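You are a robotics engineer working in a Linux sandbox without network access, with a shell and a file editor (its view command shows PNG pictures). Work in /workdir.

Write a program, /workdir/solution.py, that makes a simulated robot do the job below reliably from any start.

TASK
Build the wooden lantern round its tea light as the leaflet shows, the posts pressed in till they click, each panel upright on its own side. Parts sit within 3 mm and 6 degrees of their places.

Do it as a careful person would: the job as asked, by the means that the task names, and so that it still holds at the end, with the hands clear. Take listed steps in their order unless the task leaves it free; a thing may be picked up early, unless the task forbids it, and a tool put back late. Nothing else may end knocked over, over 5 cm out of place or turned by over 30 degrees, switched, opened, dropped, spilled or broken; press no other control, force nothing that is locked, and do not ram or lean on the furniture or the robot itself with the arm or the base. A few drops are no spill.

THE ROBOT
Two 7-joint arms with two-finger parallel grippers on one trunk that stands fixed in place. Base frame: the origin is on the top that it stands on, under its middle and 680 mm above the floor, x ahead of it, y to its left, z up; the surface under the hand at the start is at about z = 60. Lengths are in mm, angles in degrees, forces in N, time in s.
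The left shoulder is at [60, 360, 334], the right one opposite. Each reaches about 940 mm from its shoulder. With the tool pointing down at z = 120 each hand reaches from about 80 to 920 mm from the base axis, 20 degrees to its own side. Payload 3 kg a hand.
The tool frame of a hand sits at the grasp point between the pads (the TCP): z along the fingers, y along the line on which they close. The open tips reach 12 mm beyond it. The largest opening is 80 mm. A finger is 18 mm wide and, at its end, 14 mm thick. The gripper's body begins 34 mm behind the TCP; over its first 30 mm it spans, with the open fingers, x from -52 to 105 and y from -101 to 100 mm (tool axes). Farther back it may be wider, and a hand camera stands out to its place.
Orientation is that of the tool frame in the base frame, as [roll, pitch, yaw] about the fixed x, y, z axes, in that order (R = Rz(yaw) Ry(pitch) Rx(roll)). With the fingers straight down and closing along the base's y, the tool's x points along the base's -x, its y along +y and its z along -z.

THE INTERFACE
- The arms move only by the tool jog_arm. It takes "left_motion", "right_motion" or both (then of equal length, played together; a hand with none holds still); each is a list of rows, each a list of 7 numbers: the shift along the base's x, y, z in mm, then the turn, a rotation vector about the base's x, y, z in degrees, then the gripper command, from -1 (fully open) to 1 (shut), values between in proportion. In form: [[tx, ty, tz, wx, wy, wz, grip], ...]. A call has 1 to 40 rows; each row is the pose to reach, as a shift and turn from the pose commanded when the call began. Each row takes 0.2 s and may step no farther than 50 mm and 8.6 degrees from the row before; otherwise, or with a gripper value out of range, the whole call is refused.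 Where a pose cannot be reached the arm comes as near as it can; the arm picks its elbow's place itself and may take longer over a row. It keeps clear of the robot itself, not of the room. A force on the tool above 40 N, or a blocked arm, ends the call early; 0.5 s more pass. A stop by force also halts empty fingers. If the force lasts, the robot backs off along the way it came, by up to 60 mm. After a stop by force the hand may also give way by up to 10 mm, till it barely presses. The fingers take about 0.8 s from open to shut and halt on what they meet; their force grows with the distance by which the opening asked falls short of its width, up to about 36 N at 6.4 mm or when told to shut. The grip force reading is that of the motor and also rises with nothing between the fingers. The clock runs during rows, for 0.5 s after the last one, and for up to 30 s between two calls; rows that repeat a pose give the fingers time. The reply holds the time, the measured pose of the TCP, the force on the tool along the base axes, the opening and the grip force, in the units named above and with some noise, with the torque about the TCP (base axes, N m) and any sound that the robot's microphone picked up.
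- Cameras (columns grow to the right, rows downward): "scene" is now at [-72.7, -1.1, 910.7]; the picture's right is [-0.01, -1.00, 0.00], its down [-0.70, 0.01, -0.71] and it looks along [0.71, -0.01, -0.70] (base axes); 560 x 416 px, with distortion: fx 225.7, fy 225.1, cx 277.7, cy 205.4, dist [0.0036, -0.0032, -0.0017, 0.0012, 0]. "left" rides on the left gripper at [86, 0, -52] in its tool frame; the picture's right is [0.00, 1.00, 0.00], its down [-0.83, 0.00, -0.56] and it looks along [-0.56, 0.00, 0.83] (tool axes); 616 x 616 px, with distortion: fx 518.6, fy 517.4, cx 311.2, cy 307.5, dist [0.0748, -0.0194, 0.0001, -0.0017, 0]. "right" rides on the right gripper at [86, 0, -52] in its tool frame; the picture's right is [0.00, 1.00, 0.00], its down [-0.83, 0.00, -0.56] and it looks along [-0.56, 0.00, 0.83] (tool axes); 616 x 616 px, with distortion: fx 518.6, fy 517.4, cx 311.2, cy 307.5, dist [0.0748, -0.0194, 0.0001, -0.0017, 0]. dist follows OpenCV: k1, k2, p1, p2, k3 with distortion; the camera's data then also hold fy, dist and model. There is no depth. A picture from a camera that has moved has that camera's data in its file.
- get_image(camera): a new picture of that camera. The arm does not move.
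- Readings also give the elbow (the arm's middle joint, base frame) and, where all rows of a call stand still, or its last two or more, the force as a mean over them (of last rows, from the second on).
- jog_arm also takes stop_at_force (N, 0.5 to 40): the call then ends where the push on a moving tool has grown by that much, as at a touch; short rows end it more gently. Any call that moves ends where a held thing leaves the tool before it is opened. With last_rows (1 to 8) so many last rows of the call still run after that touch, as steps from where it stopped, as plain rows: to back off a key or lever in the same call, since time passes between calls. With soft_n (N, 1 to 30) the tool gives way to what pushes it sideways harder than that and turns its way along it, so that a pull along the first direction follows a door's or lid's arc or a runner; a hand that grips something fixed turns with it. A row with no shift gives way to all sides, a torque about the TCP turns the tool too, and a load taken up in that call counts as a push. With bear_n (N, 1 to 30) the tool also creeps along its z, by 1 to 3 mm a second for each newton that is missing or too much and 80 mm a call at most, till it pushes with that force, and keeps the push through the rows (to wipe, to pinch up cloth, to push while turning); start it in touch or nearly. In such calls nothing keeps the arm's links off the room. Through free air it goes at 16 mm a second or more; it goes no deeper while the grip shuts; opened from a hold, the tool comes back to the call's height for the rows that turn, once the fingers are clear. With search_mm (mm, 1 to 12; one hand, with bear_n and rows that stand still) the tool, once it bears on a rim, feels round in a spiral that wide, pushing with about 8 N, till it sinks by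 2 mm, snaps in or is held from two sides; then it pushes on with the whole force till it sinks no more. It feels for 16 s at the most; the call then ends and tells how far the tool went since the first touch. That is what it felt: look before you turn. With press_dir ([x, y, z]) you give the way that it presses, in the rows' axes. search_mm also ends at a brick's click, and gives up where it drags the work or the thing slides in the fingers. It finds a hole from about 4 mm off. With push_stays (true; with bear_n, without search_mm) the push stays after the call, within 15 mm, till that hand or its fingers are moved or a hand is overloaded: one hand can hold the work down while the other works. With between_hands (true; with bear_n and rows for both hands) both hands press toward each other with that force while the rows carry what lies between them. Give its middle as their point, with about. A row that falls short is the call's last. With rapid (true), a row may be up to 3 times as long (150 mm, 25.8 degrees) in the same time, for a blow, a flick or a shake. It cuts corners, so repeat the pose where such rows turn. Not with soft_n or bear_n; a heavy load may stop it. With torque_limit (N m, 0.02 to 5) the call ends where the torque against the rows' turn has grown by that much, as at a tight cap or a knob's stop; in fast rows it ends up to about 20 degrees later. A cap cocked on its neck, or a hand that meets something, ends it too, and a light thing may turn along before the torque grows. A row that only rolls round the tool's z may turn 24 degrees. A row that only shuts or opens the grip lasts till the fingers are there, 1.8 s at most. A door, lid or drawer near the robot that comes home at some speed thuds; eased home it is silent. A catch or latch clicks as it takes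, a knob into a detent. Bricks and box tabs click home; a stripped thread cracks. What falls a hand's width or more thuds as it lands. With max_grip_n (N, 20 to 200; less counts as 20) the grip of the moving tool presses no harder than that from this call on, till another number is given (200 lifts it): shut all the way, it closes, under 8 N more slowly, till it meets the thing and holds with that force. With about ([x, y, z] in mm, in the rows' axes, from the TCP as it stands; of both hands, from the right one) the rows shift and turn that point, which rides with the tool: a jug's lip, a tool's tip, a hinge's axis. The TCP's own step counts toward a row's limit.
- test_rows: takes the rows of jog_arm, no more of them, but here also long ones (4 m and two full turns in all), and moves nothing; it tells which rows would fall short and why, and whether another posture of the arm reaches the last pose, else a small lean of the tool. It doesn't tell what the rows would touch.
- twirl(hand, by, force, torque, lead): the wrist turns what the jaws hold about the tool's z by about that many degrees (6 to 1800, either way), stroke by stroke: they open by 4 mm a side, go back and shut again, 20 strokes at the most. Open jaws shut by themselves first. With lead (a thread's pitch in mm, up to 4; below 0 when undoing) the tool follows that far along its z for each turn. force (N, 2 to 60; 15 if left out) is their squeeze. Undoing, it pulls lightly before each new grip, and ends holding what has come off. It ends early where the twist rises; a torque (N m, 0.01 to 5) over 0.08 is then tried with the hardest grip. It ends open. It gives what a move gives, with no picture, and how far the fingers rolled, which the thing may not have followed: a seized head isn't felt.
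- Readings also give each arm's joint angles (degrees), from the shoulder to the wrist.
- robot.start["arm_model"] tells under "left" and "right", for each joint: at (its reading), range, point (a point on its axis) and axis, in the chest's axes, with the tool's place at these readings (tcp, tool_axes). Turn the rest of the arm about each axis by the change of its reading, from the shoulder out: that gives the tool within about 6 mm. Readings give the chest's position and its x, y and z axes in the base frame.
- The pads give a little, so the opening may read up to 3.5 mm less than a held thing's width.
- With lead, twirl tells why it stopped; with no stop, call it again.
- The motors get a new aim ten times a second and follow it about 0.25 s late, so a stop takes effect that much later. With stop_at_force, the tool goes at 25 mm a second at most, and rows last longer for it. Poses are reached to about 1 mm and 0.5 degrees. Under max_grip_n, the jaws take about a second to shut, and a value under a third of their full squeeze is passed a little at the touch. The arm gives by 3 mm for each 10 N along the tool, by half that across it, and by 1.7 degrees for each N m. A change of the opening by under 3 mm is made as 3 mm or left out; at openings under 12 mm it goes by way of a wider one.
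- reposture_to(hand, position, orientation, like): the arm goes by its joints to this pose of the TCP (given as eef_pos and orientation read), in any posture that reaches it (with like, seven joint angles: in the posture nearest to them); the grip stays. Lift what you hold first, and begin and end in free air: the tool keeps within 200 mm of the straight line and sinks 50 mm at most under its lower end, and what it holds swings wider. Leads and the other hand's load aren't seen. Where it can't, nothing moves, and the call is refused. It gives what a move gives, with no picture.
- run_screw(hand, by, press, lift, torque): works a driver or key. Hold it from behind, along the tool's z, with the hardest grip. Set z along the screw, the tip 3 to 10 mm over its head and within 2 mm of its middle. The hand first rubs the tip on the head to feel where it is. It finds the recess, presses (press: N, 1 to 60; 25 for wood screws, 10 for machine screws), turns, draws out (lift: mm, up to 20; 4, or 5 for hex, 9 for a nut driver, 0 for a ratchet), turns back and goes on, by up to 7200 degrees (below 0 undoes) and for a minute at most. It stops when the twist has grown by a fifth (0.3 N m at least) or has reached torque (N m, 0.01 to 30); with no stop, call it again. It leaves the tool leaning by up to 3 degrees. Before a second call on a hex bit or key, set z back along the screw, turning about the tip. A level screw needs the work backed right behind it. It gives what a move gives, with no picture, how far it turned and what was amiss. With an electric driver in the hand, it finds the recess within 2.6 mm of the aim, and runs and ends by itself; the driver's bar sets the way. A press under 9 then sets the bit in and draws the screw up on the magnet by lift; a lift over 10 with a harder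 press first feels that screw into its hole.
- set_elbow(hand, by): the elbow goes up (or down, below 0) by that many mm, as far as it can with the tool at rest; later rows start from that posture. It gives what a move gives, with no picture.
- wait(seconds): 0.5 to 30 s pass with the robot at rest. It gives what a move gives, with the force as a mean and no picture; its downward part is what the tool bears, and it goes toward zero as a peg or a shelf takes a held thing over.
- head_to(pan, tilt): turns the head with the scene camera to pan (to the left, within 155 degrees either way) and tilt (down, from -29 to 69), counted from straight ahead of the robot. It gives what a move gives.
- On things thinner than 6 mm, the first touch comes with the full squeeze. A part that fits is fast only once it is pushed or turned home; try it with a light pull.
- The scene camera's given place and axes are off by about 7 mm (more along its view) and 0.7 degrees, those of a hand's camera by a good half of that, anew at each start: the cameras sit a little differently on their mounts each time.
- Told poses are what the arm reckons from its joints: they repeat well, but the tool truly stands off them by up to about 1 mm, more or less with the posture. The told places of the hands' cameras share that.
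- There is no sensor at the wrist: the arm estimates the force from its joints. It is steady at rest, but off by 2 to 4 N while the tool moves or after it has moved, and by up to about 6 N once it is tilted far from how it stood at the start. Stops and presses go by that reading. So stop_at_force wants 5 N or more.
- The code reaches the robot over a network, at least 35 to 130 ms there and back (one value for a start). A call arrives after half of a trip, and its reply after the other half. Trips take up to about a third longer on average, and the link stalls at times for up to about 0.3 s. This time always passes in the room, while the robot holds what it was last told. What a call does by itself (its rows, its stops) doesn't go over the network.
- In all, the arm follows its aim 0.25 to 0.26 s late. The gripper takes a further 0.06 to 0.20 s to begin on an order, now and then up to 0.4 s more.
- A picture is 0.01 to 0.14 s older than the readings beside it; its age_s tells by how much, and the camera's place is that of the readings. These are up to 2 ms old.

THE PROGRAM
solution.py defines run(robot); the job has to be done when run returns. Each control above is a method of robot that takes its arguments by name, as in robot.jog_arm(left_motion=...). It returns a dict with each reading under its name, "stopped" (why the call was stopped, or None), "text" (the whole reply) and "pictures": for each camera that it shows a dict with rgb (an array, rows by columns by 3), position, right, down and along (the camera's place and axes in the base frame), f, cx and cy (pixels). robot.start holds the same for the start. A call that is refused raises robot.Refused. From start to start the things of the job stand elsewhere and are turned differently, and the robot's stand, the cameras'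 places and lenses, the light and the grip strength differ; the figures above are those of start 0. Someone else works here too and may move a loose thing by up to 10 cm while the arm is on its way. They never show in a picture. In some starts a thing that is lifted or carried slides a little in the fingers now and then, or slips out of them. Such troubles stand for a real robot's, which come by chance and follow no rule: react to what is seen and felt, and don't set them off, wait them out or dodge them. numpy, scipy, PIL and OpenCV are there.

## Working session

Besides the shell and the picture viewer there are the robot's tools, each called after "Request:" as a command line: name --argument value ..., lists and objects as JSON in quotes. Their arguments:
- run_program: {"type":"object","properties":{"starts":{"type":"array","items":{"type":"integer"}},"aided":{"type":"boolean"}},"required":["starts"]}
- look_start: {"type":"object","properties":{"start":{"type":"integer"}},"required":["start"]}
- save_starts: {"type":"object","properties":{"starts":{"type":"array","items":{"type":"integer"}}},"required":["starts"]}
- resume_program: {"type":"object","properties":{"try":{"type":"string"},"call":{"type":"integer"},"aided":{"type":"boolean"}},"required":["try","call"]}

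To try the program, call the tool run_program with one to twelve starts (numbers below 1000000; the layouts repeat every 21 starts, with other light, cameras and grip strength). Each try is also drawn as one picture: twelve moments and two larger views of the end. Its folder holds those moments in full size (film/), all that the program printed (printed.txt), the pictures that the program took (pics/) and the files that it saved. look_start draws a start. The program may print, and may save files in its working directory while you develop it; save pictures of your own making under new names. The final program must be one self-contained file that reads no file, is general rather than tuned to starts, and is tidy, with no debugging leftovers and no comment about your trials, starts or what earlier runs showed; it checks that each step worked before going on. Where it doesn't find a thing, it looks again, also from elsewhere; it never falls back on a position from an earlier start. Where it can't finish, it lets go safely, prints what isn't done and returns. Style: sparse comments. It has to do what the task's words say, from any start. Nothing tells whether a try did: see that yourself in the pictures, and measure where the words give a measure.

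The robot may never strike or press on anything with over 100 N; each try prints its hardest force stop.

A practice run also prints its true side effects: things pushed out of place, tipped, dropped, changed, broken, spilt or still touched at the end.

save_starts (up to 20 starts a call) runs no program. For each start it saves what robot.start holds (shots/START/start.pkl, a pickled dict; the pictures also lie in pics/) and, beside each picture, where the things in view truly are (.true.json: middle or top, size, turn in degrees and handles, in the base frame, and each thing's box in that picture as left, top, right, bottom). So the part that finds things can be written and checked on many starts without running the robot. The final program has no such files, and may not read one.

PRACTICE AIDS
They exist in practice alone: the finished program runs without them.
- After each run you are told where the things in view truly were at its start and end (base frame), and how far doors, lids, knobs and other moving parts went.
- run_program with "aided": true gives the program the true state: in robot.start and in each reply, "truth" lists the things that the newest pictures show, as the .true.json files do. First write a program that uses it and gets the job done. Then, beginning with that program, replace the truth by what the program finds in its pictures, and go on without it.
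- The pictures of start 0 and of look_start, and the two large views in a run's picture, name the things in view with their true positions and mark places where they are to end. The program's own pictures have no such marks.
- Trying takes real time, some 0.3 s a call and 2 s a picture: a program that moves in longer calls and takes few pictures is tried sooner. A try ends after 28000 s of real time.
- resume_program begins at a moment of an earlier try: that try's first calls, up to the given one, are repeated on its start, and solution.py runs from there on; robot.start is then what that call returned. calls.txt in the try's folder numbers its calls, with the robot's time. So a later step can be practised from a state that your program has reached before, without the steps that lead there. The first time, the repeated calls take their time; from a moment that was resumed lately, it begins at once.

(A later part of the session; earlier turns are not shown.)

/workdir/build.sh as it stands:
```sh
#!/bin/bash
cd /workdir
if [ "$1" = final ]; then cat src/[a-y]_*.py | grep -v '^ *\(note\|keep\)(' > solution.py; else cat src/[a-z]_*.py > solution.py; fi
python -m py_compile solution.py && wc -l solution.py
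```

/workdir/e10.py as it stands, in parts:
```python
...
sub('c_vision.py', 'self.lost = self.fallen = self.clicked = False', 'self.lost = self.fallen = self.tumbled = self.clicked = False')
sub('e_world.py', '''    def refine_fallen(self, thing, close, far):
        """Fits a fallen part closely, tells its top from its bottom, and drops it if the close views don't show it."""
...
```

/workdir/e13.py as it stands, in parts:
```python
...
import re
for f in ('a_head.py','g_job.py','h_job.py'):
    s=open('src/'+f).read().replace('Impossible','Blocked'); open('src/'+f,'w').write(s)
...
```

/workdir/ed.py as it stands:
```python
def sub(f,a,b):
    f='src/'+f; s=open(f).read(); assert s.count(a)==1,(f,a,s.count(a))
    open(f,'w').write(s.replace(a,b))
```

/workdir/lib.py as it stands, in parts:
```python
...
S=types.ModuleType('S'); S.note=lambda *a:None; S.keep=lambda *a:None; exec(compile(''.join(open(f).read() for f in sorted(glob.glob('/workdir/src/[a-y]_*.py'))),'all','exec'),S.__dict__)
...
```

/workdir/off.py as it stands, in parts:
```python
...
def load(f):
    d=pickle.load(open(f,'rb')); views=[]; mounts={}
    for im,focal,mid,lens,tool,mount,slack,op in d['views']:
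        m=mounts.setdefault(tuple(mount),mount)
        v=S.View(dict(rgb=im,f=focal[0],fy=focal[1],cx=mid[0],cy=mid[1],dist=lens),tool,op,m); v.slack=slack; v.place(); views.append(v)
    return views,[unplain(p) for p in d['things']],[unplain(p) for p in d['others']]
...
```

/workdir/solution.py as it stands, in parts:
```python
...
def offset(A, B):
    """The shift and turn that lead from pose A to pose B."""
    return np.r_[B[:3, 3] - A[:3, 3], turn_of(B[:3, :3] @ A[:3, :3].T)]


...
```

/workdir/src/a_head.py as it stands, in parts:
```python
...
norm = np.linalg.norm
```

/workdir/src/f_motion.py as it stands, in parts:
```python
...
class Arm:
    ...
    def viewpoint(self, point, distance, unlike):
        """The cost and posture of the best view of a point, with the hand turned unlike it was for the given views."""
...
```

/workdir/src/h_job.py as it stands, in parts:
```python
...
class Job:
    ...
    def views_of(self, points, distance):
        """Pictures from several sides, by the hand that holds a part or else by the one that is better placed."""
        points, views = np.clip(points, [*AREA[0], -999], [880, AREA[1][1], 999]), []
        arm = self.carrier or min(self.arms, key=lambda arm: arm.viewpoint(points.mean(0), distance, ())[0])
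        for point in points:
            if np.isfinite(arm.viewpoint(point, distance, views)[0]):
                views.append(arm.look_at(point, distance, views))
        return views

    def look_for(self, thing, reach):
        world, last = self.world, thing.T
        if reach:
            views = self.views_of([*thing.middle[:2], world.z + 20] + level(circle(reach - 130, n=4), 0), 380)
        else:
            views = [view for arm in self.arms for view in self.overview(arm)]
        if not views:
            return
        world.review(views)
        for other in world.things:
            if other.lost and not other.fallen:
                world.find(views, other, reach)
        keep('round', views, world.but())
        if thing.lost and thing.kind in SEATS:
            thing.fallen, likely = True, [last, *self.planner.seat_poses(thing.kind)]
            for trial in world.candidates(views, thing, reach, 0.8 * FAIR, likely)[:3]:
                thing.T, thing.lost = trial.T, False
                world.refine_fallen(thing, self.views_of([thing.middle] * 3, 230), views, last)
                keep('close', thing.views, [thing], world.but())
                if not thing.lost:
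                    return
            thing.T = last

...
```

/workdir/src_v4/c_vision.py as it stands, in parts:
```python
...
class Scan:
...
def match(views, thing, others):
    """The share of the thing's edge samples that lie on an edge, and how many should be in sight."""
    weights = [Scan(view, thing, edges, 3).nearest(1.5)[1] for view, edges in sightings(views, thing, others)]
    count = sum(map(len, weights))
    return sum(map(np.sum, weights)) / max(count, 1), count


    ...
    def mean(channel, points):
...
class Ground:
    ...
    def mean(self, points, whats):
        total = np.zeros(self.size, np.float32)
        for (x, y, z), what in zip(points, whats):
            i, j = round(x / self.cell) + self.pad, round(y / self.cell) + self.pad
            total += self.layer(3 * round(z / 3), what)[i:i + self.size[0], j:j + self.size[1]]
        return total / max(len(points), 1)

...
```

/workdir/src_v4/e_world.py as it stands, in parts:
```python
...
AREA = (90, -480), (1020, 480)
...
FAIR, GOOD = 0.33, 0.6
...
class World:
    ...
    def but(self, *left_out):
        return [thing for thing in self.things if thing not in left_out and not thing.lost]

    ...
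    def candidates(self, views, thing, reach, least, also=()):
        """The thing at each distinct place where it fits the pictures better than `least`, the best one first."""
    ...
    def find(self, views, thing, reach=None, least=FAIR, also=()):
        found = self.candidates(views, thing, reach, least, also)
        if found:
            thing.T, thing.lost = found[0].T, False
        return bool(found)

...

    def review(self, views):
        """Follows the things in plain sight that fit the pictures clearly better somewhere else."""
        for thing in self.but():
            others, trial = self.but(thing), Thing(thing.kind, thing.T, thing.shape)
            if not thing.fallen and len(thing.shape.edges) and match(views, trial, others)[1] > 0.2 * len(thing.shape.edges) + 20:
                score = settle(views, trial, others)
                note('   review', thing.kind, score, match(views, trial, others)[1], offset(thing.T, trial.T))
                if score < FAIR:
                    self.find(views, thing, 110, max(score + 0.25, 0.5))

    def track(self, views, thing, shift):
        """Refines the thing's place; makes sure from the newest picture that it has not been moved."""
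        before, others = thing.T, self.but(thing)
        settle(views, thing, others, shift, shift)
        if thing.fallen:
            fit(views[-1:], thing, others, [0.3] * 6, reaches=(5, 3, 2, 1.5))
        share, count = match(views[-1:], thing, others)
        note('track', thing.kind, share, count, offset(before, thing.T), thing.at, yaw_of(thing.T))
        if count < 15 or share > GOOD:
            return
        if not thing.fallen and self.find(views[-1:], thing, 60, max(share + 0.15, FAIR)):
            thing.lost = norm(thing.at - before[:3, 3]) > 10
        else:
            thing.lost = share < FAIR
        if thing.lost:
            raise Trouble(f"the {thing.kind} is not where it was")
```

View /workdir/v/o1.png

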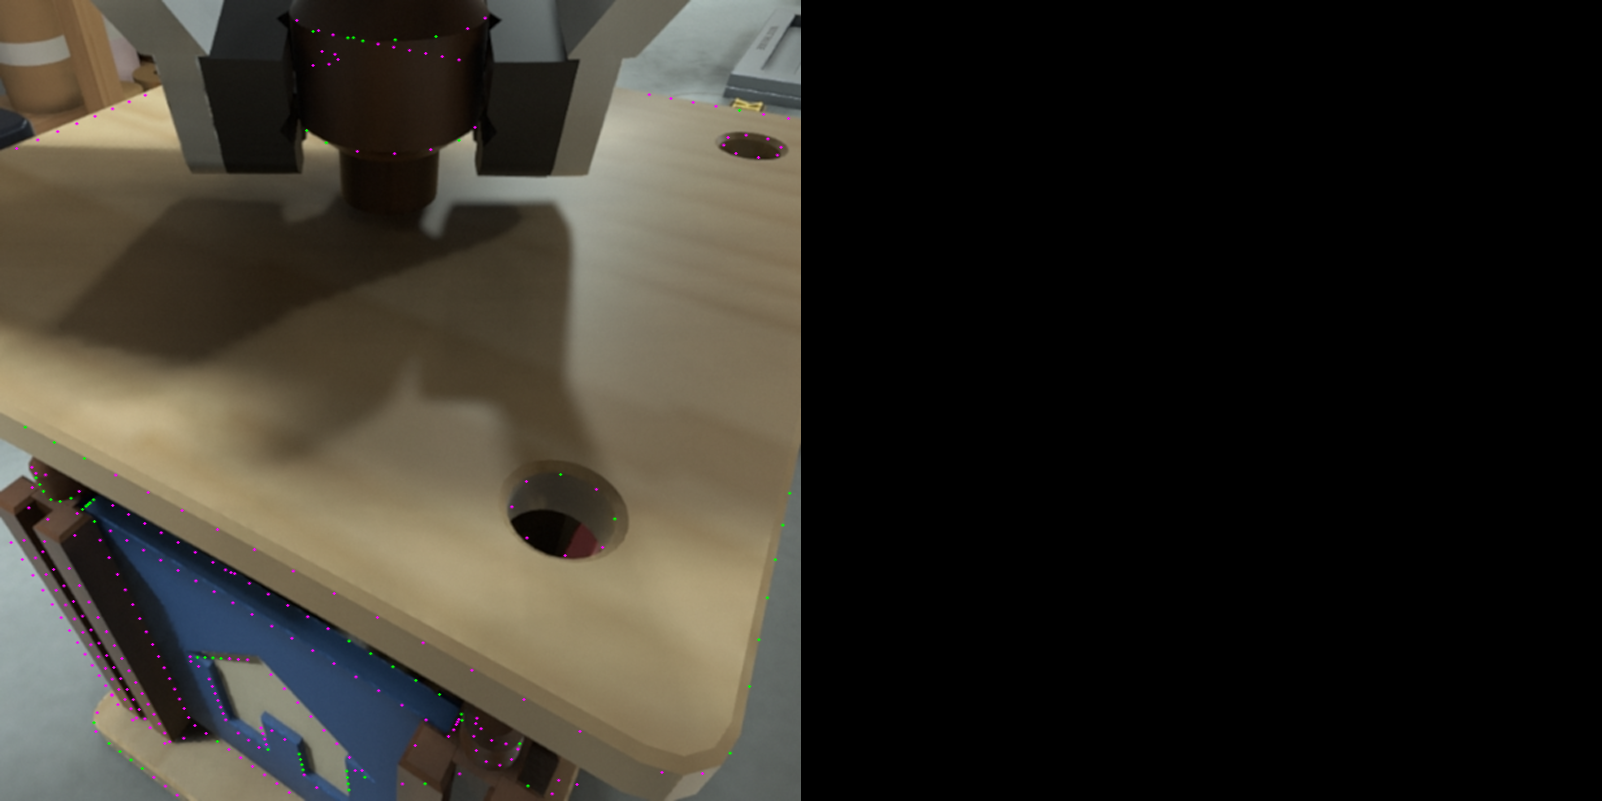

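```bash
cd /workdir && cp -r src src_v5 && cat > e14.py <<'EOF'
from ed import sub
sub('e_world.py','''        if not thing.fallen and self.find(views[-1:], thing, 60, max(share + 0.15, FAIR)):
            thing.lost = norm(thing.at - before[:3, 3]) > 10
        else:
            thing.lost = share < FAIR
        if thing.lost:
''','''        rivals = [] if thing.fallen else self.candidates(views[-1:], thing, 60, max(share + 0.15, FAIR))
        if rivals and np.prod(match(views[-1:], rivals[0], others)) > 0.7 * share * count:
            thing.T = rivals[0].T
            thing.lost = norm(thing.at - before[:3, 3]) > 10
        else:
            thing.lost = share < FAIR
        if thing.lost:
''')
sub('e_world.py','''    def review(self, views):
        """Follows the things in plain sight that fit the pictures clearly better somewhere else."""
        for thing in self.but():
''','''    def review(self, views, held):
        """Follows the things in plain sight that fit the pictures clearly better somewhere else."""
        for thing in self.but(*held):
''')
sub('h_job.py','''        world.review(views)
''','''        world.review(views, [arm.load for arm in self.arms])
''')
sub('h_job.py','''                world.find(views, other, reach)
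''','''                world.find(views, other, reach, also=[other.T])
''')
sub('h_job.py','''        """Pictures from several sides, by the hand that holds a part or else by the one that is better placed."""
        points, views = np.clip(points, [*AREA[0], -999], [880, AREA[1][1], 999]), []
        arm = self.carrier or min(self.arms, key=lambda arm: arm.viewpoint(points.mean(0), distance, ())[0])
''','''        """Pictures from several sides, by the hand that holds a part or else by the one that is better placed."""
        points, views = np.clip(points, [*AREA[0], -999], [880, AREA[1][1], 999]), []
        arm = self.carrier or min(self.arms, key=lambda arm: arm.viewpoint(points.mean(0), distance, ())[0])
        if arm.load and arm.load.kind == "roof":  # it fills that hand's picture
            arm = arm.other
''')
EOF
python e14.py && ./build.sh && cat > t23.py <<'EOF'
from off import *
views,things,others=load(glob.glob('runs/024_start30/k113_*.pkl')[0])
w=S.World(); w.z=0; w.things=things+others; L=things[0]
S.note=lambda *a: print(*a)
try: w.track(views,L,6)
except S.Trouble as e: print(e)
print(L.at,L.lost)
r=w.candidates(views,L,60,0.3)
for t in r: print(t.at,S.match(views,t,w.but(L)))
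EOF
python t23.py; grep -h -A2 "^track" runs/0{1[5-9],2[0-4]}_*/log.txt | grep -B1 -A1 "   find" | cut -c1-150 | head -90
```

```text
2235 solution.py
track lantern 0.45515867806035876 212 [ 0.15  0.65 -0.43 -0.16 -0.08 -1.06] [242.51 -31.63  -0.39] -1.226043584856545
   find lantern 0.8238016270415746 [195.78  15.53  54.53] [0. 0. 1.] -1.0954479799484351
[242.51 -31.63  -0.39] False
   find lantern 0.8238016270415746 [195.78  15.53  54.53] [0. 0. 1.] -1.0954479799484351
[195.78  15.53   0.03] (np.float64(0.8238016270415746), 33)
track post 0.58 91 [-0.1  -0.15  0.26 -0.01 -0.03  0.05] [262.69 190.95   4.44] -3.13
   find post 0.73 None None None
  #129 t253.2 jog r [ -0.17  -0.28 -23.66   0.08  -0.1    0.37   0.05] -> [262.2 190.6  97.3] F [ 1.2 -1.7  2.1] w 38.00 0.00  
--
track lantern 0.56 297 [ 0.49 -0.34  0.12 -0.06 -0.01  0.15] [241.33  15.36  -0.17] -38.72
   find lantern 0.71 None None None
load [-1.6  -0.03 -0.46 -0.2  -0.01  0.02] (0.60, 77) or [-1.67  0.06 -0.42 -0.13 -0.07  0.05] (0.62, 76)
--
track post 0.60 91 [ 0.74  0.75  0.3   0.   -0.01  0.15] [200.84 118.35   4.88] -36.87
   find post 0.79 [200.33 118.87  57.24] [-0. -0.  1.] -42.83
  #163 t274.9 jog r [ -1.98  -2.2  -22.81   0.18  -0.04  -5.55   0.05] -> [200.7 119.1  97.6] F [2.5 1.6 2.1] w 38.00 0.10  
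--
track post 0.57 90 [-0.42  0.15  0.34 -0.04 -0.   -0.21] [187.86 203.15   4.88] -37.72
   find post 0.72 None None None
  #201 t317.4 jog r [ -3.23   2.35 -23.48  -0.01  -0.03  -0.22   0.05] -> [188.5 203.   97.3] F [3.  1.  2.4] w 38.00 0.10  
--
track post 0.58 90 [-0.23  0.19  0.36 -0.04 -0.    0.32] [151.99 155.11   4.91] -37.27
   find post 0.73 None None None
  #236 t358.7 jog r [ -3.72   2.81 -23.65  -0.09   0.02   0.15   0.05] -> [151.9 155.   97.3] F [2.1 1.  0.8] w 38.00 0.10  
--
track lantern 0.28 30 [-1.46 -0.74  0.07  0.    0.   -1.11] [627.49  29.65  58.93] 26.94
   find lantern 0.80 [623.44  27.85  81.96] [0. 0. 1.] 28.43
load [-0.01  0.2   0.24 -0.11  0.11  0.11] (0.64, 71) or [-0.99  0.48  5.23 -0.24 -2.7   0.21] (0.92, 74)
--
track house 0.53 181 [ 0.12 -0.02  0.11 -0.03 -0.04  0.03] [609.8  277.48  63.65] -82.36
   find house 0.89 [610.02 277.75 108.58] [-0.  0.  1.] -82.36
  #402 t625.9 jog l [  0.19  -0.03 -22.92  -0.04  -0.23  -0.06   0.4 ] -> [610.  277.7 150. ] F [-0.1  2.3 -0.7] w 24.20 0.10  
--
track lantern 0.07 127 [ 4.27  1.88 -0.02 -0.    0.01  0.37] [244.3  -55.48   0.19] -45.02
   find lantern 0.33 None None None
!!! TROUBLE the lantern is not where it was
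--
track lantern 0.14 182 [-4.41 -2.74 -0.15 -0.01 -0.    6.07] [ 195.58 -437.85   -1.39] -83.60
   find lantern 0.33 None None None
!!! TROUBLE the lantern is not where it was
--
track lantern 0.20 189 [-5.86 -1.36 -0.1  -0.01 -0.   -1.81] [ 203.72 -699.04   -1.28] -91.60
   find lantern 0.48 [ 183.52 -740.73   20.83] [-0.  0.  1.] -90.16
!!! TROUBLE the lantern is not where it was
--
track lantern 0.19 189 [-6.04  7.23  0.02 -0.    0.   -2.19] [ 147.59 -661.5    -2.35] -91.48
   find lantern 0.37 [ 104.68 -639.47   20.26] [-0. -0.  1.] -88.85
!!! TROUBLE the lantern is not where it was
--
track lantern 0.10 150 [ 0.45  6.03  0.01 -0.   -0.    3.3 ] [370.63  27.37  -1.33] -113.06
   find lantern 0.33 None None None
!!! TROUBLE the lantern is not where it was
--
track lantern 0.10 58 [-0.04 -8.8   0.    0.    0.   -3.45] [261.   163.21  -1.86] -94.42
   find lantern 0.58 [219.9  160.77  20.65] [-0. -0.  1.] -90.49
!!! TROUBLE the lantern is not where it was
--
track lantern 0.09 57 [ 4.48 -1.41  0.02  0.    0.   -5.32] [274.33 171.53  -1.39] -96.17
   find lantern 0.60 [229.65 161.21  20.65] [0. 0. 1.] -90.86
!!! TROUBLE the lantern is not where it was
--
track lantern 0.12 98 [-1.45  5.11  0.01  0.    0.   -7.31] [318.89 412.44  -1.28] -100.53
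   find lantern 0.33 None None None
!!! TROUBLE the lantern is not where it was
--
track lantern 0.42 74 [-0.24 -9.52 -0.    0.   -0.   -0.33] [258.72 161.13  -1.14] -91.03
   find lantern 0.67 [244.43 161.34  20.66] [-0. -0.  1.] -90.72
!!! TROUBLE the lantern is not where it was
--
track tea light 0.03 72 [ 0.15  0.04  0.17 -0.    0.04 -0.  ] [ 249.89 -376.78    0.27] 14.34
   find tea light 0.79 [ 303.27 -367.67   18.39] [0. 0. 1.] 14.00
!!! TROUBLE the tea light is not where it was
--
track post 0.58 91 [ 0.04  0.15  0.12 -0.01  0.06 -0.12] [ 786.65 -173.37   64.81] 16.52
   find post 0.75 [ 787.75 -172.8   117.89] [ 0. -0.  1.] 22.46
  #369 t611.4 jog r [  0.68   1.07 -23.41   0.39  -0.05   5.86   0.05] -> [ 787.1 -172.6  158.3] F [1.2 1.  4.3] w 38.00 0.20  
--
track post 0.59 93 [ 0.32  0.23  0.46  0.02 -0.01 -0.29] [263.62 207.15   4.79] 3.57
   find post 0.75 [263.23 207.27  57.2 ] [-0. -0.  1.] 3.48
  #210 t346.9 jog r [ -0.12  -0.02 -23.2   -0.36  -0.09  -0.22   0.05] -> [263.3 207.6  97.9] F [-1.9  0.9  0.6] w 38.00 0.10  
--
track tea light 0.00 74 [-0.02  0.    0.04 -0.02 -0.03  0.  ] [814.79 111.44  60.28] -10.10
   find tea light 0.79 [761.98 157.81  78.38] [ 0. -0.  1.] -10.00
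!!! TROUBLE the tea light is not where it was 
--
track tea light 0.06 74 [-0.01 -0.01  0.06  0.   -0.03  0.  ] [444.54 -28.4   -0.14] 8.68
   find tea light 0.81 [393.85  -1.41  17.45] [-0. -0.  1.] 9.00
!!! TROUBLE the tea light is not where it was 
--
track heart 0.32 95 [-0.04 -0.01  0.26  0.01  0.11  0.04] [603.76 -85.18  64.27] 88.72
   find heart 0.95 [604.4  -84.92 108.46] [-0. -0.  1.] 88.66
  #882 t1569.2 jog r [ -0.13   0.24 -24.05   0.35  -0.05  -0.14   0.4 ] -> [604.1 -84.8 150.1] F [-0.6 -0.9  3.3] w 24.00 0.00  
--
track lantern 0.40 663 [ 6.86 -0.32 -0.1   0.08 -0.11  0.56] [240.38 -32.82   0.01] 0.76
   find lantern 0.79 [241.55 -32.43  54.21] [-0. -0.  1.] 0.06
```

```bash
cd /workdir && cat src/a_head.py src/g_job.py
```

```text
"""Builds the wooden lantern: tea light, four posts, four panels, roof."""
import collections
import functools
import itertools

import cv2
import numpy as np
from scipy.ndimage import gaussian_filter, gaussian_filter1d, map_coordinates, maximum_filter
from scipy.sparse.csgraph import dijkstra
from scipy.spatial import cKDTree
from scipy.spatial.distance import cdist
from scipy.spatial.transform import Rotation

X, Y, Z = np.eye(3)
HANDS = ("left", "right")
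CAMERA = np.array([[0, -0.8266, -0.5628, 86], [1, 0, 0, 0], [0, -0.5628, 0.8266, -52], [0, 0, 0, 1]])
DOWN = np.diag([-1.0, 1.0, -1.0])


class Trouble(Exception):
    """A step went wrong in a way that another attempt may mend."""


class Blocked(Trouble):
    """The planned way is barred; a part in hand has to be set down and taken afresh."""


# ---------------------------------------------------------------- poses

def turn(vector):
    return Rotation.from_rotvec(np.asarray(vector, float), degrees=True).as_matrix()


def turn_of(matrix):
    return Rotation.from_matrix(matrix).as_rotvec(degrees=True)


def pose(at=(0, 0, 0), yaw=0.0, axes=None):
    T = np.eye(4)
    T[:3, :3] = turn(Z * yaw) if axes is None else axes
    T[:3, 3] = at
    return T


def shifted(T, by):
    T = T.copy()
    T[..., :3, 3] += by
    return T


def nudged(T, twist):
    return pose(T[:3, 3] + twist[:3], axes=turn(twist[3:]) @ T[:3, :3])


def offset(A, B):
    """The shift and turn that lead from pose A to pose B."""
    return np.r_[B[:3, 3] - A[:3, 3], turn_of(B[:3, :3] @ A[:3, :3].T)]


def apply(T, points):
    return np.asarray(points) @ T[:3, :3].T + T[:3, 3]


def yaw_of(T):
    return np.degrees(np.arctan2(T[1, 0], T[0, 0]))


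def lean_of(T):
    return np.degrees(np.arccos(np.clip(T[2, 2], -1, 1)))


def wrap(angle, period=360.0):
    return (angle + period / 2) % period - period / 2


inv = np.linalg.inv
norm = np.linalg.norm


# ---------------------------------------------------------------- ways to hold the parts

Grip = collections.namedtuple("Grip", "pose width opening cost")
Handling = collections.namedtuple("Handling", "height width opening turns yaws tilts entry")
HANDLING = {
    "spot": Handling(16.5, 0, 0, 4, (0, 30, 60), (0, 15, 30, 45, 58), 0),  # pressed on with shut fingers
    "tea light": Handling(18.8, 37, 56, 12, (0,), (0, 10, 20, 28, 36), 4),
    "post": Handling(89, 18, 38, 4, (0,), (0, 10, 20, 30, 40), 8),
    "roof": Handling(24, 24, 46, 4, (0, 30, 60), (0, 12, 24), 8),
    **{name: Handling(82, 4, 24, 2, (0,), (0, 9, 18), 90) for name in PANELS},
}
FLAT = turn(X * 90), turn(X * -90)
PANEL_RIM = np.vstack([lattice((-24, 0, 24), [0], (7, 82)), lattice((-29, 29), [0], (16, 45, 74))])
SPARE = {  # for fallen parts: points to hold, tool axes to swing round from, depths short of the points, width, opening
    "post": [(np.outer((20, 38, 56, 74, 89), Z), [DOWN], (0, 4, 8), 18, 34)],
    "tea light": [([Z * 8.5], [DOWN], (0, 4, 8, 12), 37, 54), ([Z * 20.5], [DOWN], [0], 37, 54), ([[18, 0, 8.5]], FLAT, [0], 17, 30)],
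    "roof": [([Z * 24], [DOWN], [0], 24, 46), (lattice([50], (-30, 0, 30), [3]), FLAT, [0], 6, 26)],
    **{name: [(np.outer((14, 30, 45, 60, 75), Z), [turn(Z * 90)], (3, 6, 8, 9, 10), 73, 80), (PANEL_RIM, [DOWN], [0], 4, 22)]
       for name in PANELS},
}


def columns(grips):
    return Grip(*map(np.array, zip(*grips)))


@functools.cache
def turnings(kind):
    n = HANDLING[kind].turns
    return np.array([pose(yaw=360 * k / n) for k in range(n)])


@functools.cache
def working_grips(kind):
    """Tool poses in the part's frame from above; on low things the lower corner of the fingertips keeps its height."""
    how, grips = HANDLING[kind], []
    for yaw, tilt in itertools.product(how.yaws, sorted({sign * tilt for tilt in how.tilts for sign in (1, -1)})):
        axes = turn(Z * yaw) @ DOWN @ turn(Y * tilt)
        rise = (np.abs(axes[2]) @ [9.5, 0, 11.5] - 11.5) * (how.height < 20)
        grips.append(Grip(pose(Z * (how.height + rise), axes=axes), how.width, how.opening, 0.0))
    return grips


@functools.cache
def all_grips(kind, spare):
    grips = list(working_grips(kind))
    for points, frames, backs, width, opening in SPARE[kind] if spare else ():
        for point, axes, pitch, back in itertools.product(points, frames, range(0, 360, 15), backs):
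            T = pose(point, axes=axes @ turn(Y * pitch)) @ pose(-Z * back)
            if not Thing("hand", T, hand_shape(opening)).holds(SHAPES[kind].cloud, 2).any():
                grips.append(Grip(T, width, opening, 2 + back / 3))
    return [grip._replace(pose=turning @ grip.pose) for grip in grips for turning in turnings(kind)]


def swept(opening):
    """The room that a hand takes up while it comes or goes along its fingers."""
    return hand_shape(round(opening)).boxes + [0, 0, -35, 0, 0, 35]


def separation(T, boxes, others):
    """The least gap between some boxes and others that stand in each of the poses T."""
    own, theirs = np.broadcast_to(np.eye(3), (len(T), 3, 3)), T[:, :3, :3].transpose(0, 2, 1)
    axes = np.concatenate([own, theirs, np.cross(own[:, :, None], theirs[:, None]).reshape(-1, 9, 3)], 1)
    axes /= norm(axes, axis=2, keepdims=True) + 1e-6
    local = axes @ T[:, :3, :3]
    apart = (axes @ boxes[:, :3].T)[..., None] - (local @ others[:, :3].T + axes @ T[:, :3, 3:])[:, :, None]
    extent = (np.abs(axes) @ boxes[:, 3:].T)[..., None] + (np.abs(local) @ others[:, 3:].T)[:, :, None]
    return (np.abs(apart) - extent).max(1).min((1, 2))


def crowding(held, takers):
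    """What it costs to take a part by each of some grips while the other hand holds it."""
    gaps = np.zeros(len(takers.cost))
    for opening in set(takers.opening):
        alike = takers.opening == opening
        gaps[alike] = separation(inv(held.pose) @ takers.pose[alike], swept(min(held.width + 15, 80)), swept(opening))
    return np.where(gaps > 8, 8 * ramp(gaps, 30, 8) ** 2, np.inf)


# ---------------------------------------------------------------- planning the steps

SEATS = {
    "tea light": [pose(Z * RECESS_FLOOR)],
    "post": [pose([*corner, BASE_TOP - TENON]) for corner in CORNERS],
    "roof": [pose(Z * (BASE_TOP - TENON + POST_BODY_TOP))],
    **{name: [pose(turn(Z * a) @ [PITCH, 0, BASE_TOP], a + 90) for a in (0, 90, 180, 270)] for name in PANELS},
}
STEPS = ("tea light", *["post"] * 4, *PANELS, "roof")
SIDE_FROM_FIR = {"fir": 0, "house": 1, "heart": 2, "star": 3}  # anticlockwise, seen from above
STANDOFF, HAND_OVER_COST = 110.0, 10.0

Plan = collections.namedtuple("Plan", "cost arm thing grip q seat")


def tools_at(kind, poses, grips):
    """The tool's pose for each grip, each pose of the part and each of its turnings."""
    return np.array(poses)[:, None] @ turnings(kind) @ columns(grips).pose[:, None, None]


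def approach(goals):
    return [goals @ pose(-Z * back) for back in (STANDOFF, 45, 0)]


def slant(tools):
    return np.degrees(np.arccos(np.clip(-tools[..., 2, 2], -1, 1)))


def hover_height(kind):
    """How high above its seat a part arrives."""
    return max(HANDLING[kind].entry + 35, 130 - SEATS[kind][0][2, 3])


def argmin(cost):
    return np.unravel_index(cost.argmin(), cost.shape)


def cheapest(plans):
    """The best of the plans that can be carried out, if there is one."""
    return min((plan for plan in plans if plan and np.isfinite(plan.cost)), key=lambda plan: plan.cost, default=None)


def turned_grip(kind, index, turning):
    grip = working_grips(kind)[index]
    return grip._replace(pose=turnings(kind)[turning] @ grip.pose)


def held_by(arm):
    return Grip(inv(arm.grip), arm.hold, arm.hold + 15, 0.0)


class Planner:
    def __init__(self, world, arms, lantern):
        self.world, self.arms, self.lantern = world, arms, lantern
        self.fitted, self.setbacks, self.rng = [], 0, np.random.default_rng(0)
        kit = np.vstack([thing.cloud for thing in world.but() if abs(thing.at[1]) < AREA[1][1]])
        self.table = lattice(*(np.arange(values.min() + 40, values.max() - 39, 15) for values in kit.T[:2]), [world.z])

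    @property
    def todo(self):
        return STEPS[len(self.fitted):]

    def varied(self, cost):
        """After setbacks, other ways than the cheapest get their turn."""
        return cost + self.rng.random(cost.shape) * min(max(self.setbacks - 1, 0), 5)

    def pick_costs(self, arm, things):
        kind = things[0].kind
        goals = tools_at(kind, [thing.T for thing in things], working_grips(kind))
        cost, q = arm.obstacles().stations(approach(goals) + [shifted(goals, Z * 50)], HANDLING[kind].opening)
        return cost + slant(goals) / 16, q

    def place_costs(self, arm, kind, seats, grips, *left_out):
        goals = tools_at(kind, seats, grips)
        path = [shifted(goals, Z * f * hover_height(kind)) for f in (1, 0.4, 0)]
        cost, q = arm.obstacles(*left_out).stations(path, np.minimum(columns(grips).width + 15, 80)[:, None, None])
        return cost + slant(goals) / 16, q

    def open_seats(self, kind):
        sides = dict(self.fitted)
        if kind in PANELS and "fir" in sides:
            return [(sides["fir"] + SIDE_FROM_FIR[kind]) % 4]
        return [k for k in range(len(SEATS[kind])) if (kind, k) not in self.fitted]

    def seat_poses(self, kind):
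        return [self.lantern.T @ SEATS[kind][k] for k in self.open_seats(kind)]

    def outlook(self, sites):
        """What the steps to come would cost, for each site of the lantern and each side that the fir may take."""
        total = np.zeros((len(sites), 4))
        for kind in dict.fromkeys(self.todo):
            things, indices = self.world.all(kind), self.open_seats(kind)
            seats = [site @ SEATS[kind][k] for site in sites for k in indices]
            cost = np.full(len(seats), 100.0 if kind == self.todo[0] else 20.0)
            for arm in self.arms if things else ():
                picks = self.pick_costs(arm, things)[0].min((1, 2))
                usable = picks < min(picks.min() + 6, np.inf)
                if usable.any():
                    grips = list(itertools.compress(working_grips(kind), usable))
                    places = self.place_costs(arm, kind, seats, grips, self.lantern, *things)[0]
                    cost = np.minimum(cost, (picks[usable, None] + places.min(2)).min(0))
            cost = cost.reshape(len(sites), -1)
            if kind in PANELS and len(indices) == 4:
                total += np.roll(cost, -SIDE_FROM_FIR[kind], 1)
            else:
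                total += cost.sum(1, keepdims=True)
        return total

    def next_seats(self):
        kind = self.todo[0]
        return [self.outlook([self.lantern.T])[0].argmin()] if kind == "fir" else self.open_seats(kind)

    def plan_fetch(self):
        """The best way to fetch the next part; of several seats, the most awkward one is filled first."""
        kind, indices = self.todo[0], self.next_seats()
        things, grips = self.world.all(kind), working_grips(kind)
        seats, plans = [self.lantern.T @ SEATS[kind][k] for k in indices], collections.defaultdict(list)
        for arm in self.arms:
            picks, q = self.pick_costs(arm, things)
            picks = self.varied(picks + np.abs(q - arm.q).max(3) / 400)
            places = self.place_costs(arm, kind, seats, grips, *things[:kind != "post"])[0].min(2)
            for index, place in zip(indices, places.T):
                cost = picks + place[:, None, None]
                g, t, s = argmin(cost)
                plans[index].append(Plan(cost.min(), arm, things[t], turned_grip(kind, g, s), q[g, t, s], index))
        return max(filter(None, map(cheapest, plans.values())), key=lambda plan: plan.cost, default=None)

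    def takeovers(self, arm, thing, held, depth):
        """The grips by which the other hand may take a part, and what each costs for each way that it is held."""
        takers = [grip for grip in all_grips(thing.kind, depth > 1) if grip.cost < 3.1]
        onward = columns(takers).cost + self.onward(arm.other, thing, takers, depth - 1)
        return takers, HAND_OVER_COST + onward + [crowding(grip, columns(takers)) for grip in held]

    def onward(self, arm, thing, held, depth):
        """For each way of holding a part: the cost of seating it, with up to `depth` hand-overs."""
        cost, upright = np.full(len(held), np.inf), slant(columns(held).pose) < 62
        if upright.any():
            grips = list(itertools.compress(held, upright))
            cost[upright] = self.place_costs(arm, thing.kind, self.seat_poses(thing.kind), grips, thing)[0].min((1, 2))
        return np.minimum(cost, self.takeovers(arm, thing, held, depth)[1].min(1)) if depth else cost

    def plan_rescue(self, thing):
        """The best way to take up a fallen part so that it can be brought to its seat."""
        grips = [grip for grip in all_grips(thing.kind, True) if slant(thing.T @ grip.pose) < 62]
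        goals, picks = thing.T @ columns(grips).pose, []
        for arm in self.arms:
            cost, q = arm.obstacles().stations(approach(goals), columns(grips).opening)
            picks.append((arm, self.varied(cost + columns(grips).cost + slant(goals) / 16), q))
        best = None
        for depth, (arm, cost, q) in itertools.product((1, 2), picks):
            usable = cost.argsort()[:min(150, np.isfinite(cost).sum())]
            if len(usable) and (not best or best.cost > depth * HAND_OVER_COST * (depth > 1) + 8):
                total = cost[usable] + self.onward(arm, thing, [grips[k] for k in usable], depth)
                k = usable[total.argmin()]
                best = cheapest([best, Plan(total.min(), arm, thing, grips[k], q[k], None)])
        return best

    def plan_hand_over(self, giver):
        """The posture in which to offer the part, and the other hand's plan for taking it."""
        thing, taker, rng, options = giver.load, giver.other, self.rng, []
        takers, cost = self.takeovers(giver, thing, [giver_grip := held_by(giver)], 1)
        if not np.isfinite(cost.min()):
            takers, cost = self.takeovers(giver, thing, [giver_grip], 2)
        cost, room = self.varied(cost[0]), giver.obstacles()
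        for k in cost.argsort()[:min(4, np.isfinite(cost).sum())]:
            axes = Rotation.random(3000, random_state=rng).as_matrix()
            axes = axes[(giver.side * axes[:, 1] @ (giver_grip.pose[:3, 2] - takers[k].pose[:3, 2])).argsort()[:300]]
            spots = rng.uniform([280, -200, self.world.z + 150], [680, 200, self.world.z + 420], (len(axes), 3))
            parts = np.array([pose(spot, axes=R) for spot, R in zip(spots, axes)]) @ pose(-thing.shape.middle)
            give, give_q = room.stations([parts @ giver_grip.pose @ pose(-Z * back) for back in (0, 70)], giver.width)
            take, take_q = taker.obstacles().stations(approach(parts @ takers[k].pose), takers[k].opening)
            total = cost[k] + give + take + (spots[:, 2] - self.world.z) / 80 + 20 * ramp(room.tree.query(spots)[0], 130, 70)
            options += [(total[n], give_q[n], take_q[n], takers[k]) for n in np.nonzero(np.isfinite(total))[0]]
        for total, give_q, take_q, grip in sorted(options, key=lambda option: option[0])[:60]:
            goal = giver.chain.forward(give_q[None]) @ giver.grip @ grip.pose
            postures = np.vstack([take_q, taker.chain.solve(goal, take_q[None])[0]])
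            if Obstacles(taker, [], give_q).from_arm(postures).min() > 25:
                return give_q, Plan(total, taker, thing, grip, take_q, None)
        raise Blocked(f"the {thing.kind} cannot be handed over")

    def clutter(self, left_out):
        """The points of each other thing on the table."""
        feet = [circle(MAST[0, 3])] + [circle(130, arm.chain.shoulder[:2]) for arm in self.arms]
        return [thing.cloud for thing in self.world.but(left_out)] + [level(foot, self.world.z) for foot in feet]

    def free_spots(self, thing):
        room = cKDTree(np.vstack(self.clutter(thing))[:, :2]).query(self.table[:, :2])[0]
        return self.table[np.argsort(-room)[:60:5]]

    def sites(self, thing, spins, apart, shunned=None):
        """Places that a thing can slide to in a straight line, that lie well for the arms and away from what is shunned."""
        here, others = thing.T, self.clutter(thing)
        cloud, firsts = np.vstack(others), np.cumsum([0, *map(len, others[:-1])])
        tall = np.vstack([MAST[:1, :3], cloud[cloud[:, 2] > self.world.z + 100]])
        points = np.vstack([thing.middle[:2], circle(30, thing.middle[:2], 8),
                            self.table[norm(self.table - thing.middle, axis=1) < 320, :2]])
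        reach = np.array([norm(points - arm.chain.shoulder[:2], axis=1) for arm in self.arms])
        strain = 3 * (ramp(reach, 560, 900) + ramp(reach, 400, 150)) + norm(points - points[0], axis=1) / 1000
        strain += ramp(cdist(points, tall[::5, :2]).min(1), 240, 80)
        if shunned is not None:
            strain += 3 * ramp(cdist(points, shunned[::5, :2]).min(1), 240, 40)

        def room(T):
            gaps = np.abs(apply(inv(T), cloud) - thing.shape.middle) - np.ptp(thing.shape.cloud, axis=0) / 2
            return np.minimum.reduceat(gaps.max(1), firsts)

        def clear(site):
            way = offset(here, site)
            return all((room(nudged(here, way * f)) > needed).all() for f in np.linspace(1, 0.05, 20))

        spins = spins if thing is self.lantern and len(self.fitted) > 1 else (0,)  # only a post gives a hold to turn it by
        sites, needed = [], np.minimum(8, room(here) - 1)
        for spin, ranking in itertools.product(spins, (strain.max(0), *strain)):
            chosen = []
            for point in points[ranking.argsort()]:
                site = nudged(here, [*(point - points[0]), 0, 0, 0, spin])
                if all(norm(offset(site, other)) > apart for other in sites + chosen) and clear(site):
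                    chosen.append(site)
                    if len(chosen) == (2 if len(spins) > 1 else 4):
                        break
            sites += chosen
        return sites

    def plan_moving(self, thing, handles, sites):
        """How to hold or press on one of the handles so as to slide the thing to the first site that allows it."""
        kind = handles[0].kind
        goals = tools_at(kind, [handle.T for handle in handles], working_grips(kind))
        picks = [self.pick_costs(arm, handles) for arm in self.arms]
        for site in sites:
            way, plans = offset(thing.T, site), []
            for arm, (cost, q) in zip(self.arms, picks):
                best = np.unravel_index(cost.argsort(None)[:200], cost.shape)
                path = [nudged(thing.T, way * f) @ inv(thing.T) @ goals[best] for f in (0.25, 0.5, 0.75, 1)]
                path = [*approach(goals[best]), *path, shifted(path[-1], Z * 60)]
                total = self.varied(cost[best] + arm.obstacles(thing).stations(path, HANDLING[kind].opening)[0])
                g, t, s = np.array(best)[:, total.argmin()]
                plans.append(Plan(total.min(), arm, handles[t], turned_grip(kind, g, s), q[g, t, s], site))
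            if cheapest(plans):
                return cheapest(plans)
        return None

    def handles(self, thing):
        """Where to hold the lantern by its newest parts, or else the spots to press on."""
        if thing is self.lantern and self.fitted:
            return [Thing(kind, thing.T @ SEATS[kind][k]) for kind, k in self.fitted if kind == self.fitted[-1][0]]
        points = level(circle(40, n=8), BASE_TOP) if thing is self.lantern else SPARE[thing.kind][-1][0]
        points = np.unique(np.vstack([apply(thing.T @ pose(yaw=a), points) for a in (0, 180)]).round(), axis=0)
        near = cdist(points[:, :2], thing.cloud[:, :2]) < 13
        return [Thing("spot", pose([*point[:2], thing.cloud[under, 2].max()])) for point, under in zip(points, near)]

    def plan_slide(self):
        """How to slide the lantern to a site that makes the steps to come easier."""
        lantern = self.lantern
        sites = [lantern.T] + self.sites(lantern, (0, -22, 22, -45, 45), 20)
        outlook = self.outlook(sites).min(1)
        note('sites', [(*site[:2, 3].round(), round(yaw_of(site)), cost) for site, cost in sorted(zip(sites, outlook), key=lambda p: p[1])[:6]], outlook[0], len(sites))
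        better = [sites[k] for k in outlook.argsort() if outlook[k] < outlook[0] - 3]
        return better and self.plan_moving(lantern, self.handles(lantern), better)

    def plan_room(self, part):
        """What to slide, the fallen part or the lantern, and how, so that the part can be taken up."""
        def helps(thing, site):
            before = thing.T, part.T
            self.world.put(thing, site)
            plan = self.plan_rescue(part)
            thing.T, part.T = before
            return plan

        options = [(self.lantern, self.sites(self.lantern, (0, -45, 45, -90, 90), 60, part.cloud))]
        if part.kind != "roof" or not 35 < lean_of(part.T) < 90:  # drawn by its upper edge, it would topple onto its knob
            options.insert(0, (part, self.sites(part, (), 45, np.vstack(self.clutter(part)))))
        rounds = [(True, option) for option in options]
        if all(thing.fallen for thing in self.world.all(part.kind)):
            rounds.append((False, options[self.setbacks % len(options)]))
        for at_once, (thing, sites) in rounds:
            useful = (site for site in sites if norm(offset(thing.T, site)) > 20 and (not at_once or helps(thing, site)))
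            if plan := self.plan_moving(thing, self.handles(thing), useful):
                return thing, plan
        return None
```

```bash
cd /workdir && python - <<'EOF'
from ed import sub
sub('e_world.py','''            thing.lost = norm(thing.at - before[:3, 3]) > 10
''','''            thing.lost = norm(offset(before, thing.T)) > 10
''')
EOF
./build.sh final; awk 'length>120{print FILENAME":"FNR": "length}' solution.py | wc -l; awk 'length>125{print FNR": "length": "$0}' solution.py; python -m pyflakes solution.py 2>&1 | head; python -m pycodestyle --version 2>&1 | head -1
```

```text
2120 solution.py
28
544: 127:     return np.c_[shift * spin[:, :3] + np.cross(np.radians(angle * spin[:, 3:]), thing.at - thing.middle), angle * spin[:, 3:]]
867: 135:     "roof": [(12, 0), (22, 0), (106, 0), (12, 12), (25, 25), (40, 43), (52, 62), (58, 78), (60, 102), (55, 120), (33, 149), (34, 180)],
876: 127:     overlap = sum(thing.holds(other.cloud, -1.5).sum() for other in others if thing.fallen and norm(other.at - thing.at) < 220)
935: 130:             found = [holder.T @ pose([*hole, HOLDER_FLOOR[kind]]) for holder in self.all("post holder") for hole in rectangle(30)]
992: 130:             if not thing.fallen and len(thing.shape.edges) and match(views, trial, others)[1] > 0.2 * len(thing.shape.edges) + 20:
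1251: 128:             way = self.chain.forward((self.q + 0.02 * (q - start))[None])[0, :3, 3] - self.chain.forward(self.q[None])[0, :3, 3]
1319: 134:     "tea light": [([Z * 8.5], [DOWN], (0, 4, 8, 12), 37, 54), ([Z * 20.5], [DOWN], [0], 37, 54), ([[18, 0, 8.5]], FLAT, [0], 17, 30)],
1997: 127:         lying = shifted(lying, -Z * apply(lying, thing.shape.cloud)[:, 2].min() - apply(lying, thing.shape.middle) * [1, 1, 0])
1998: 130:         spots = [thing.origin] + [pose(spot, yaw) @ lying for spot in self.planner.free_spots(thing) for yaw in range(0, 360, 60)]
2044: 126:         if (not plan or plan.cost > 8 + planner.setbacks or new_stage and self.awkward()) and (slide := planner.plan_slide()):
python3.13: No module named pyflakes
python3.13: No module named pycodestyle
```

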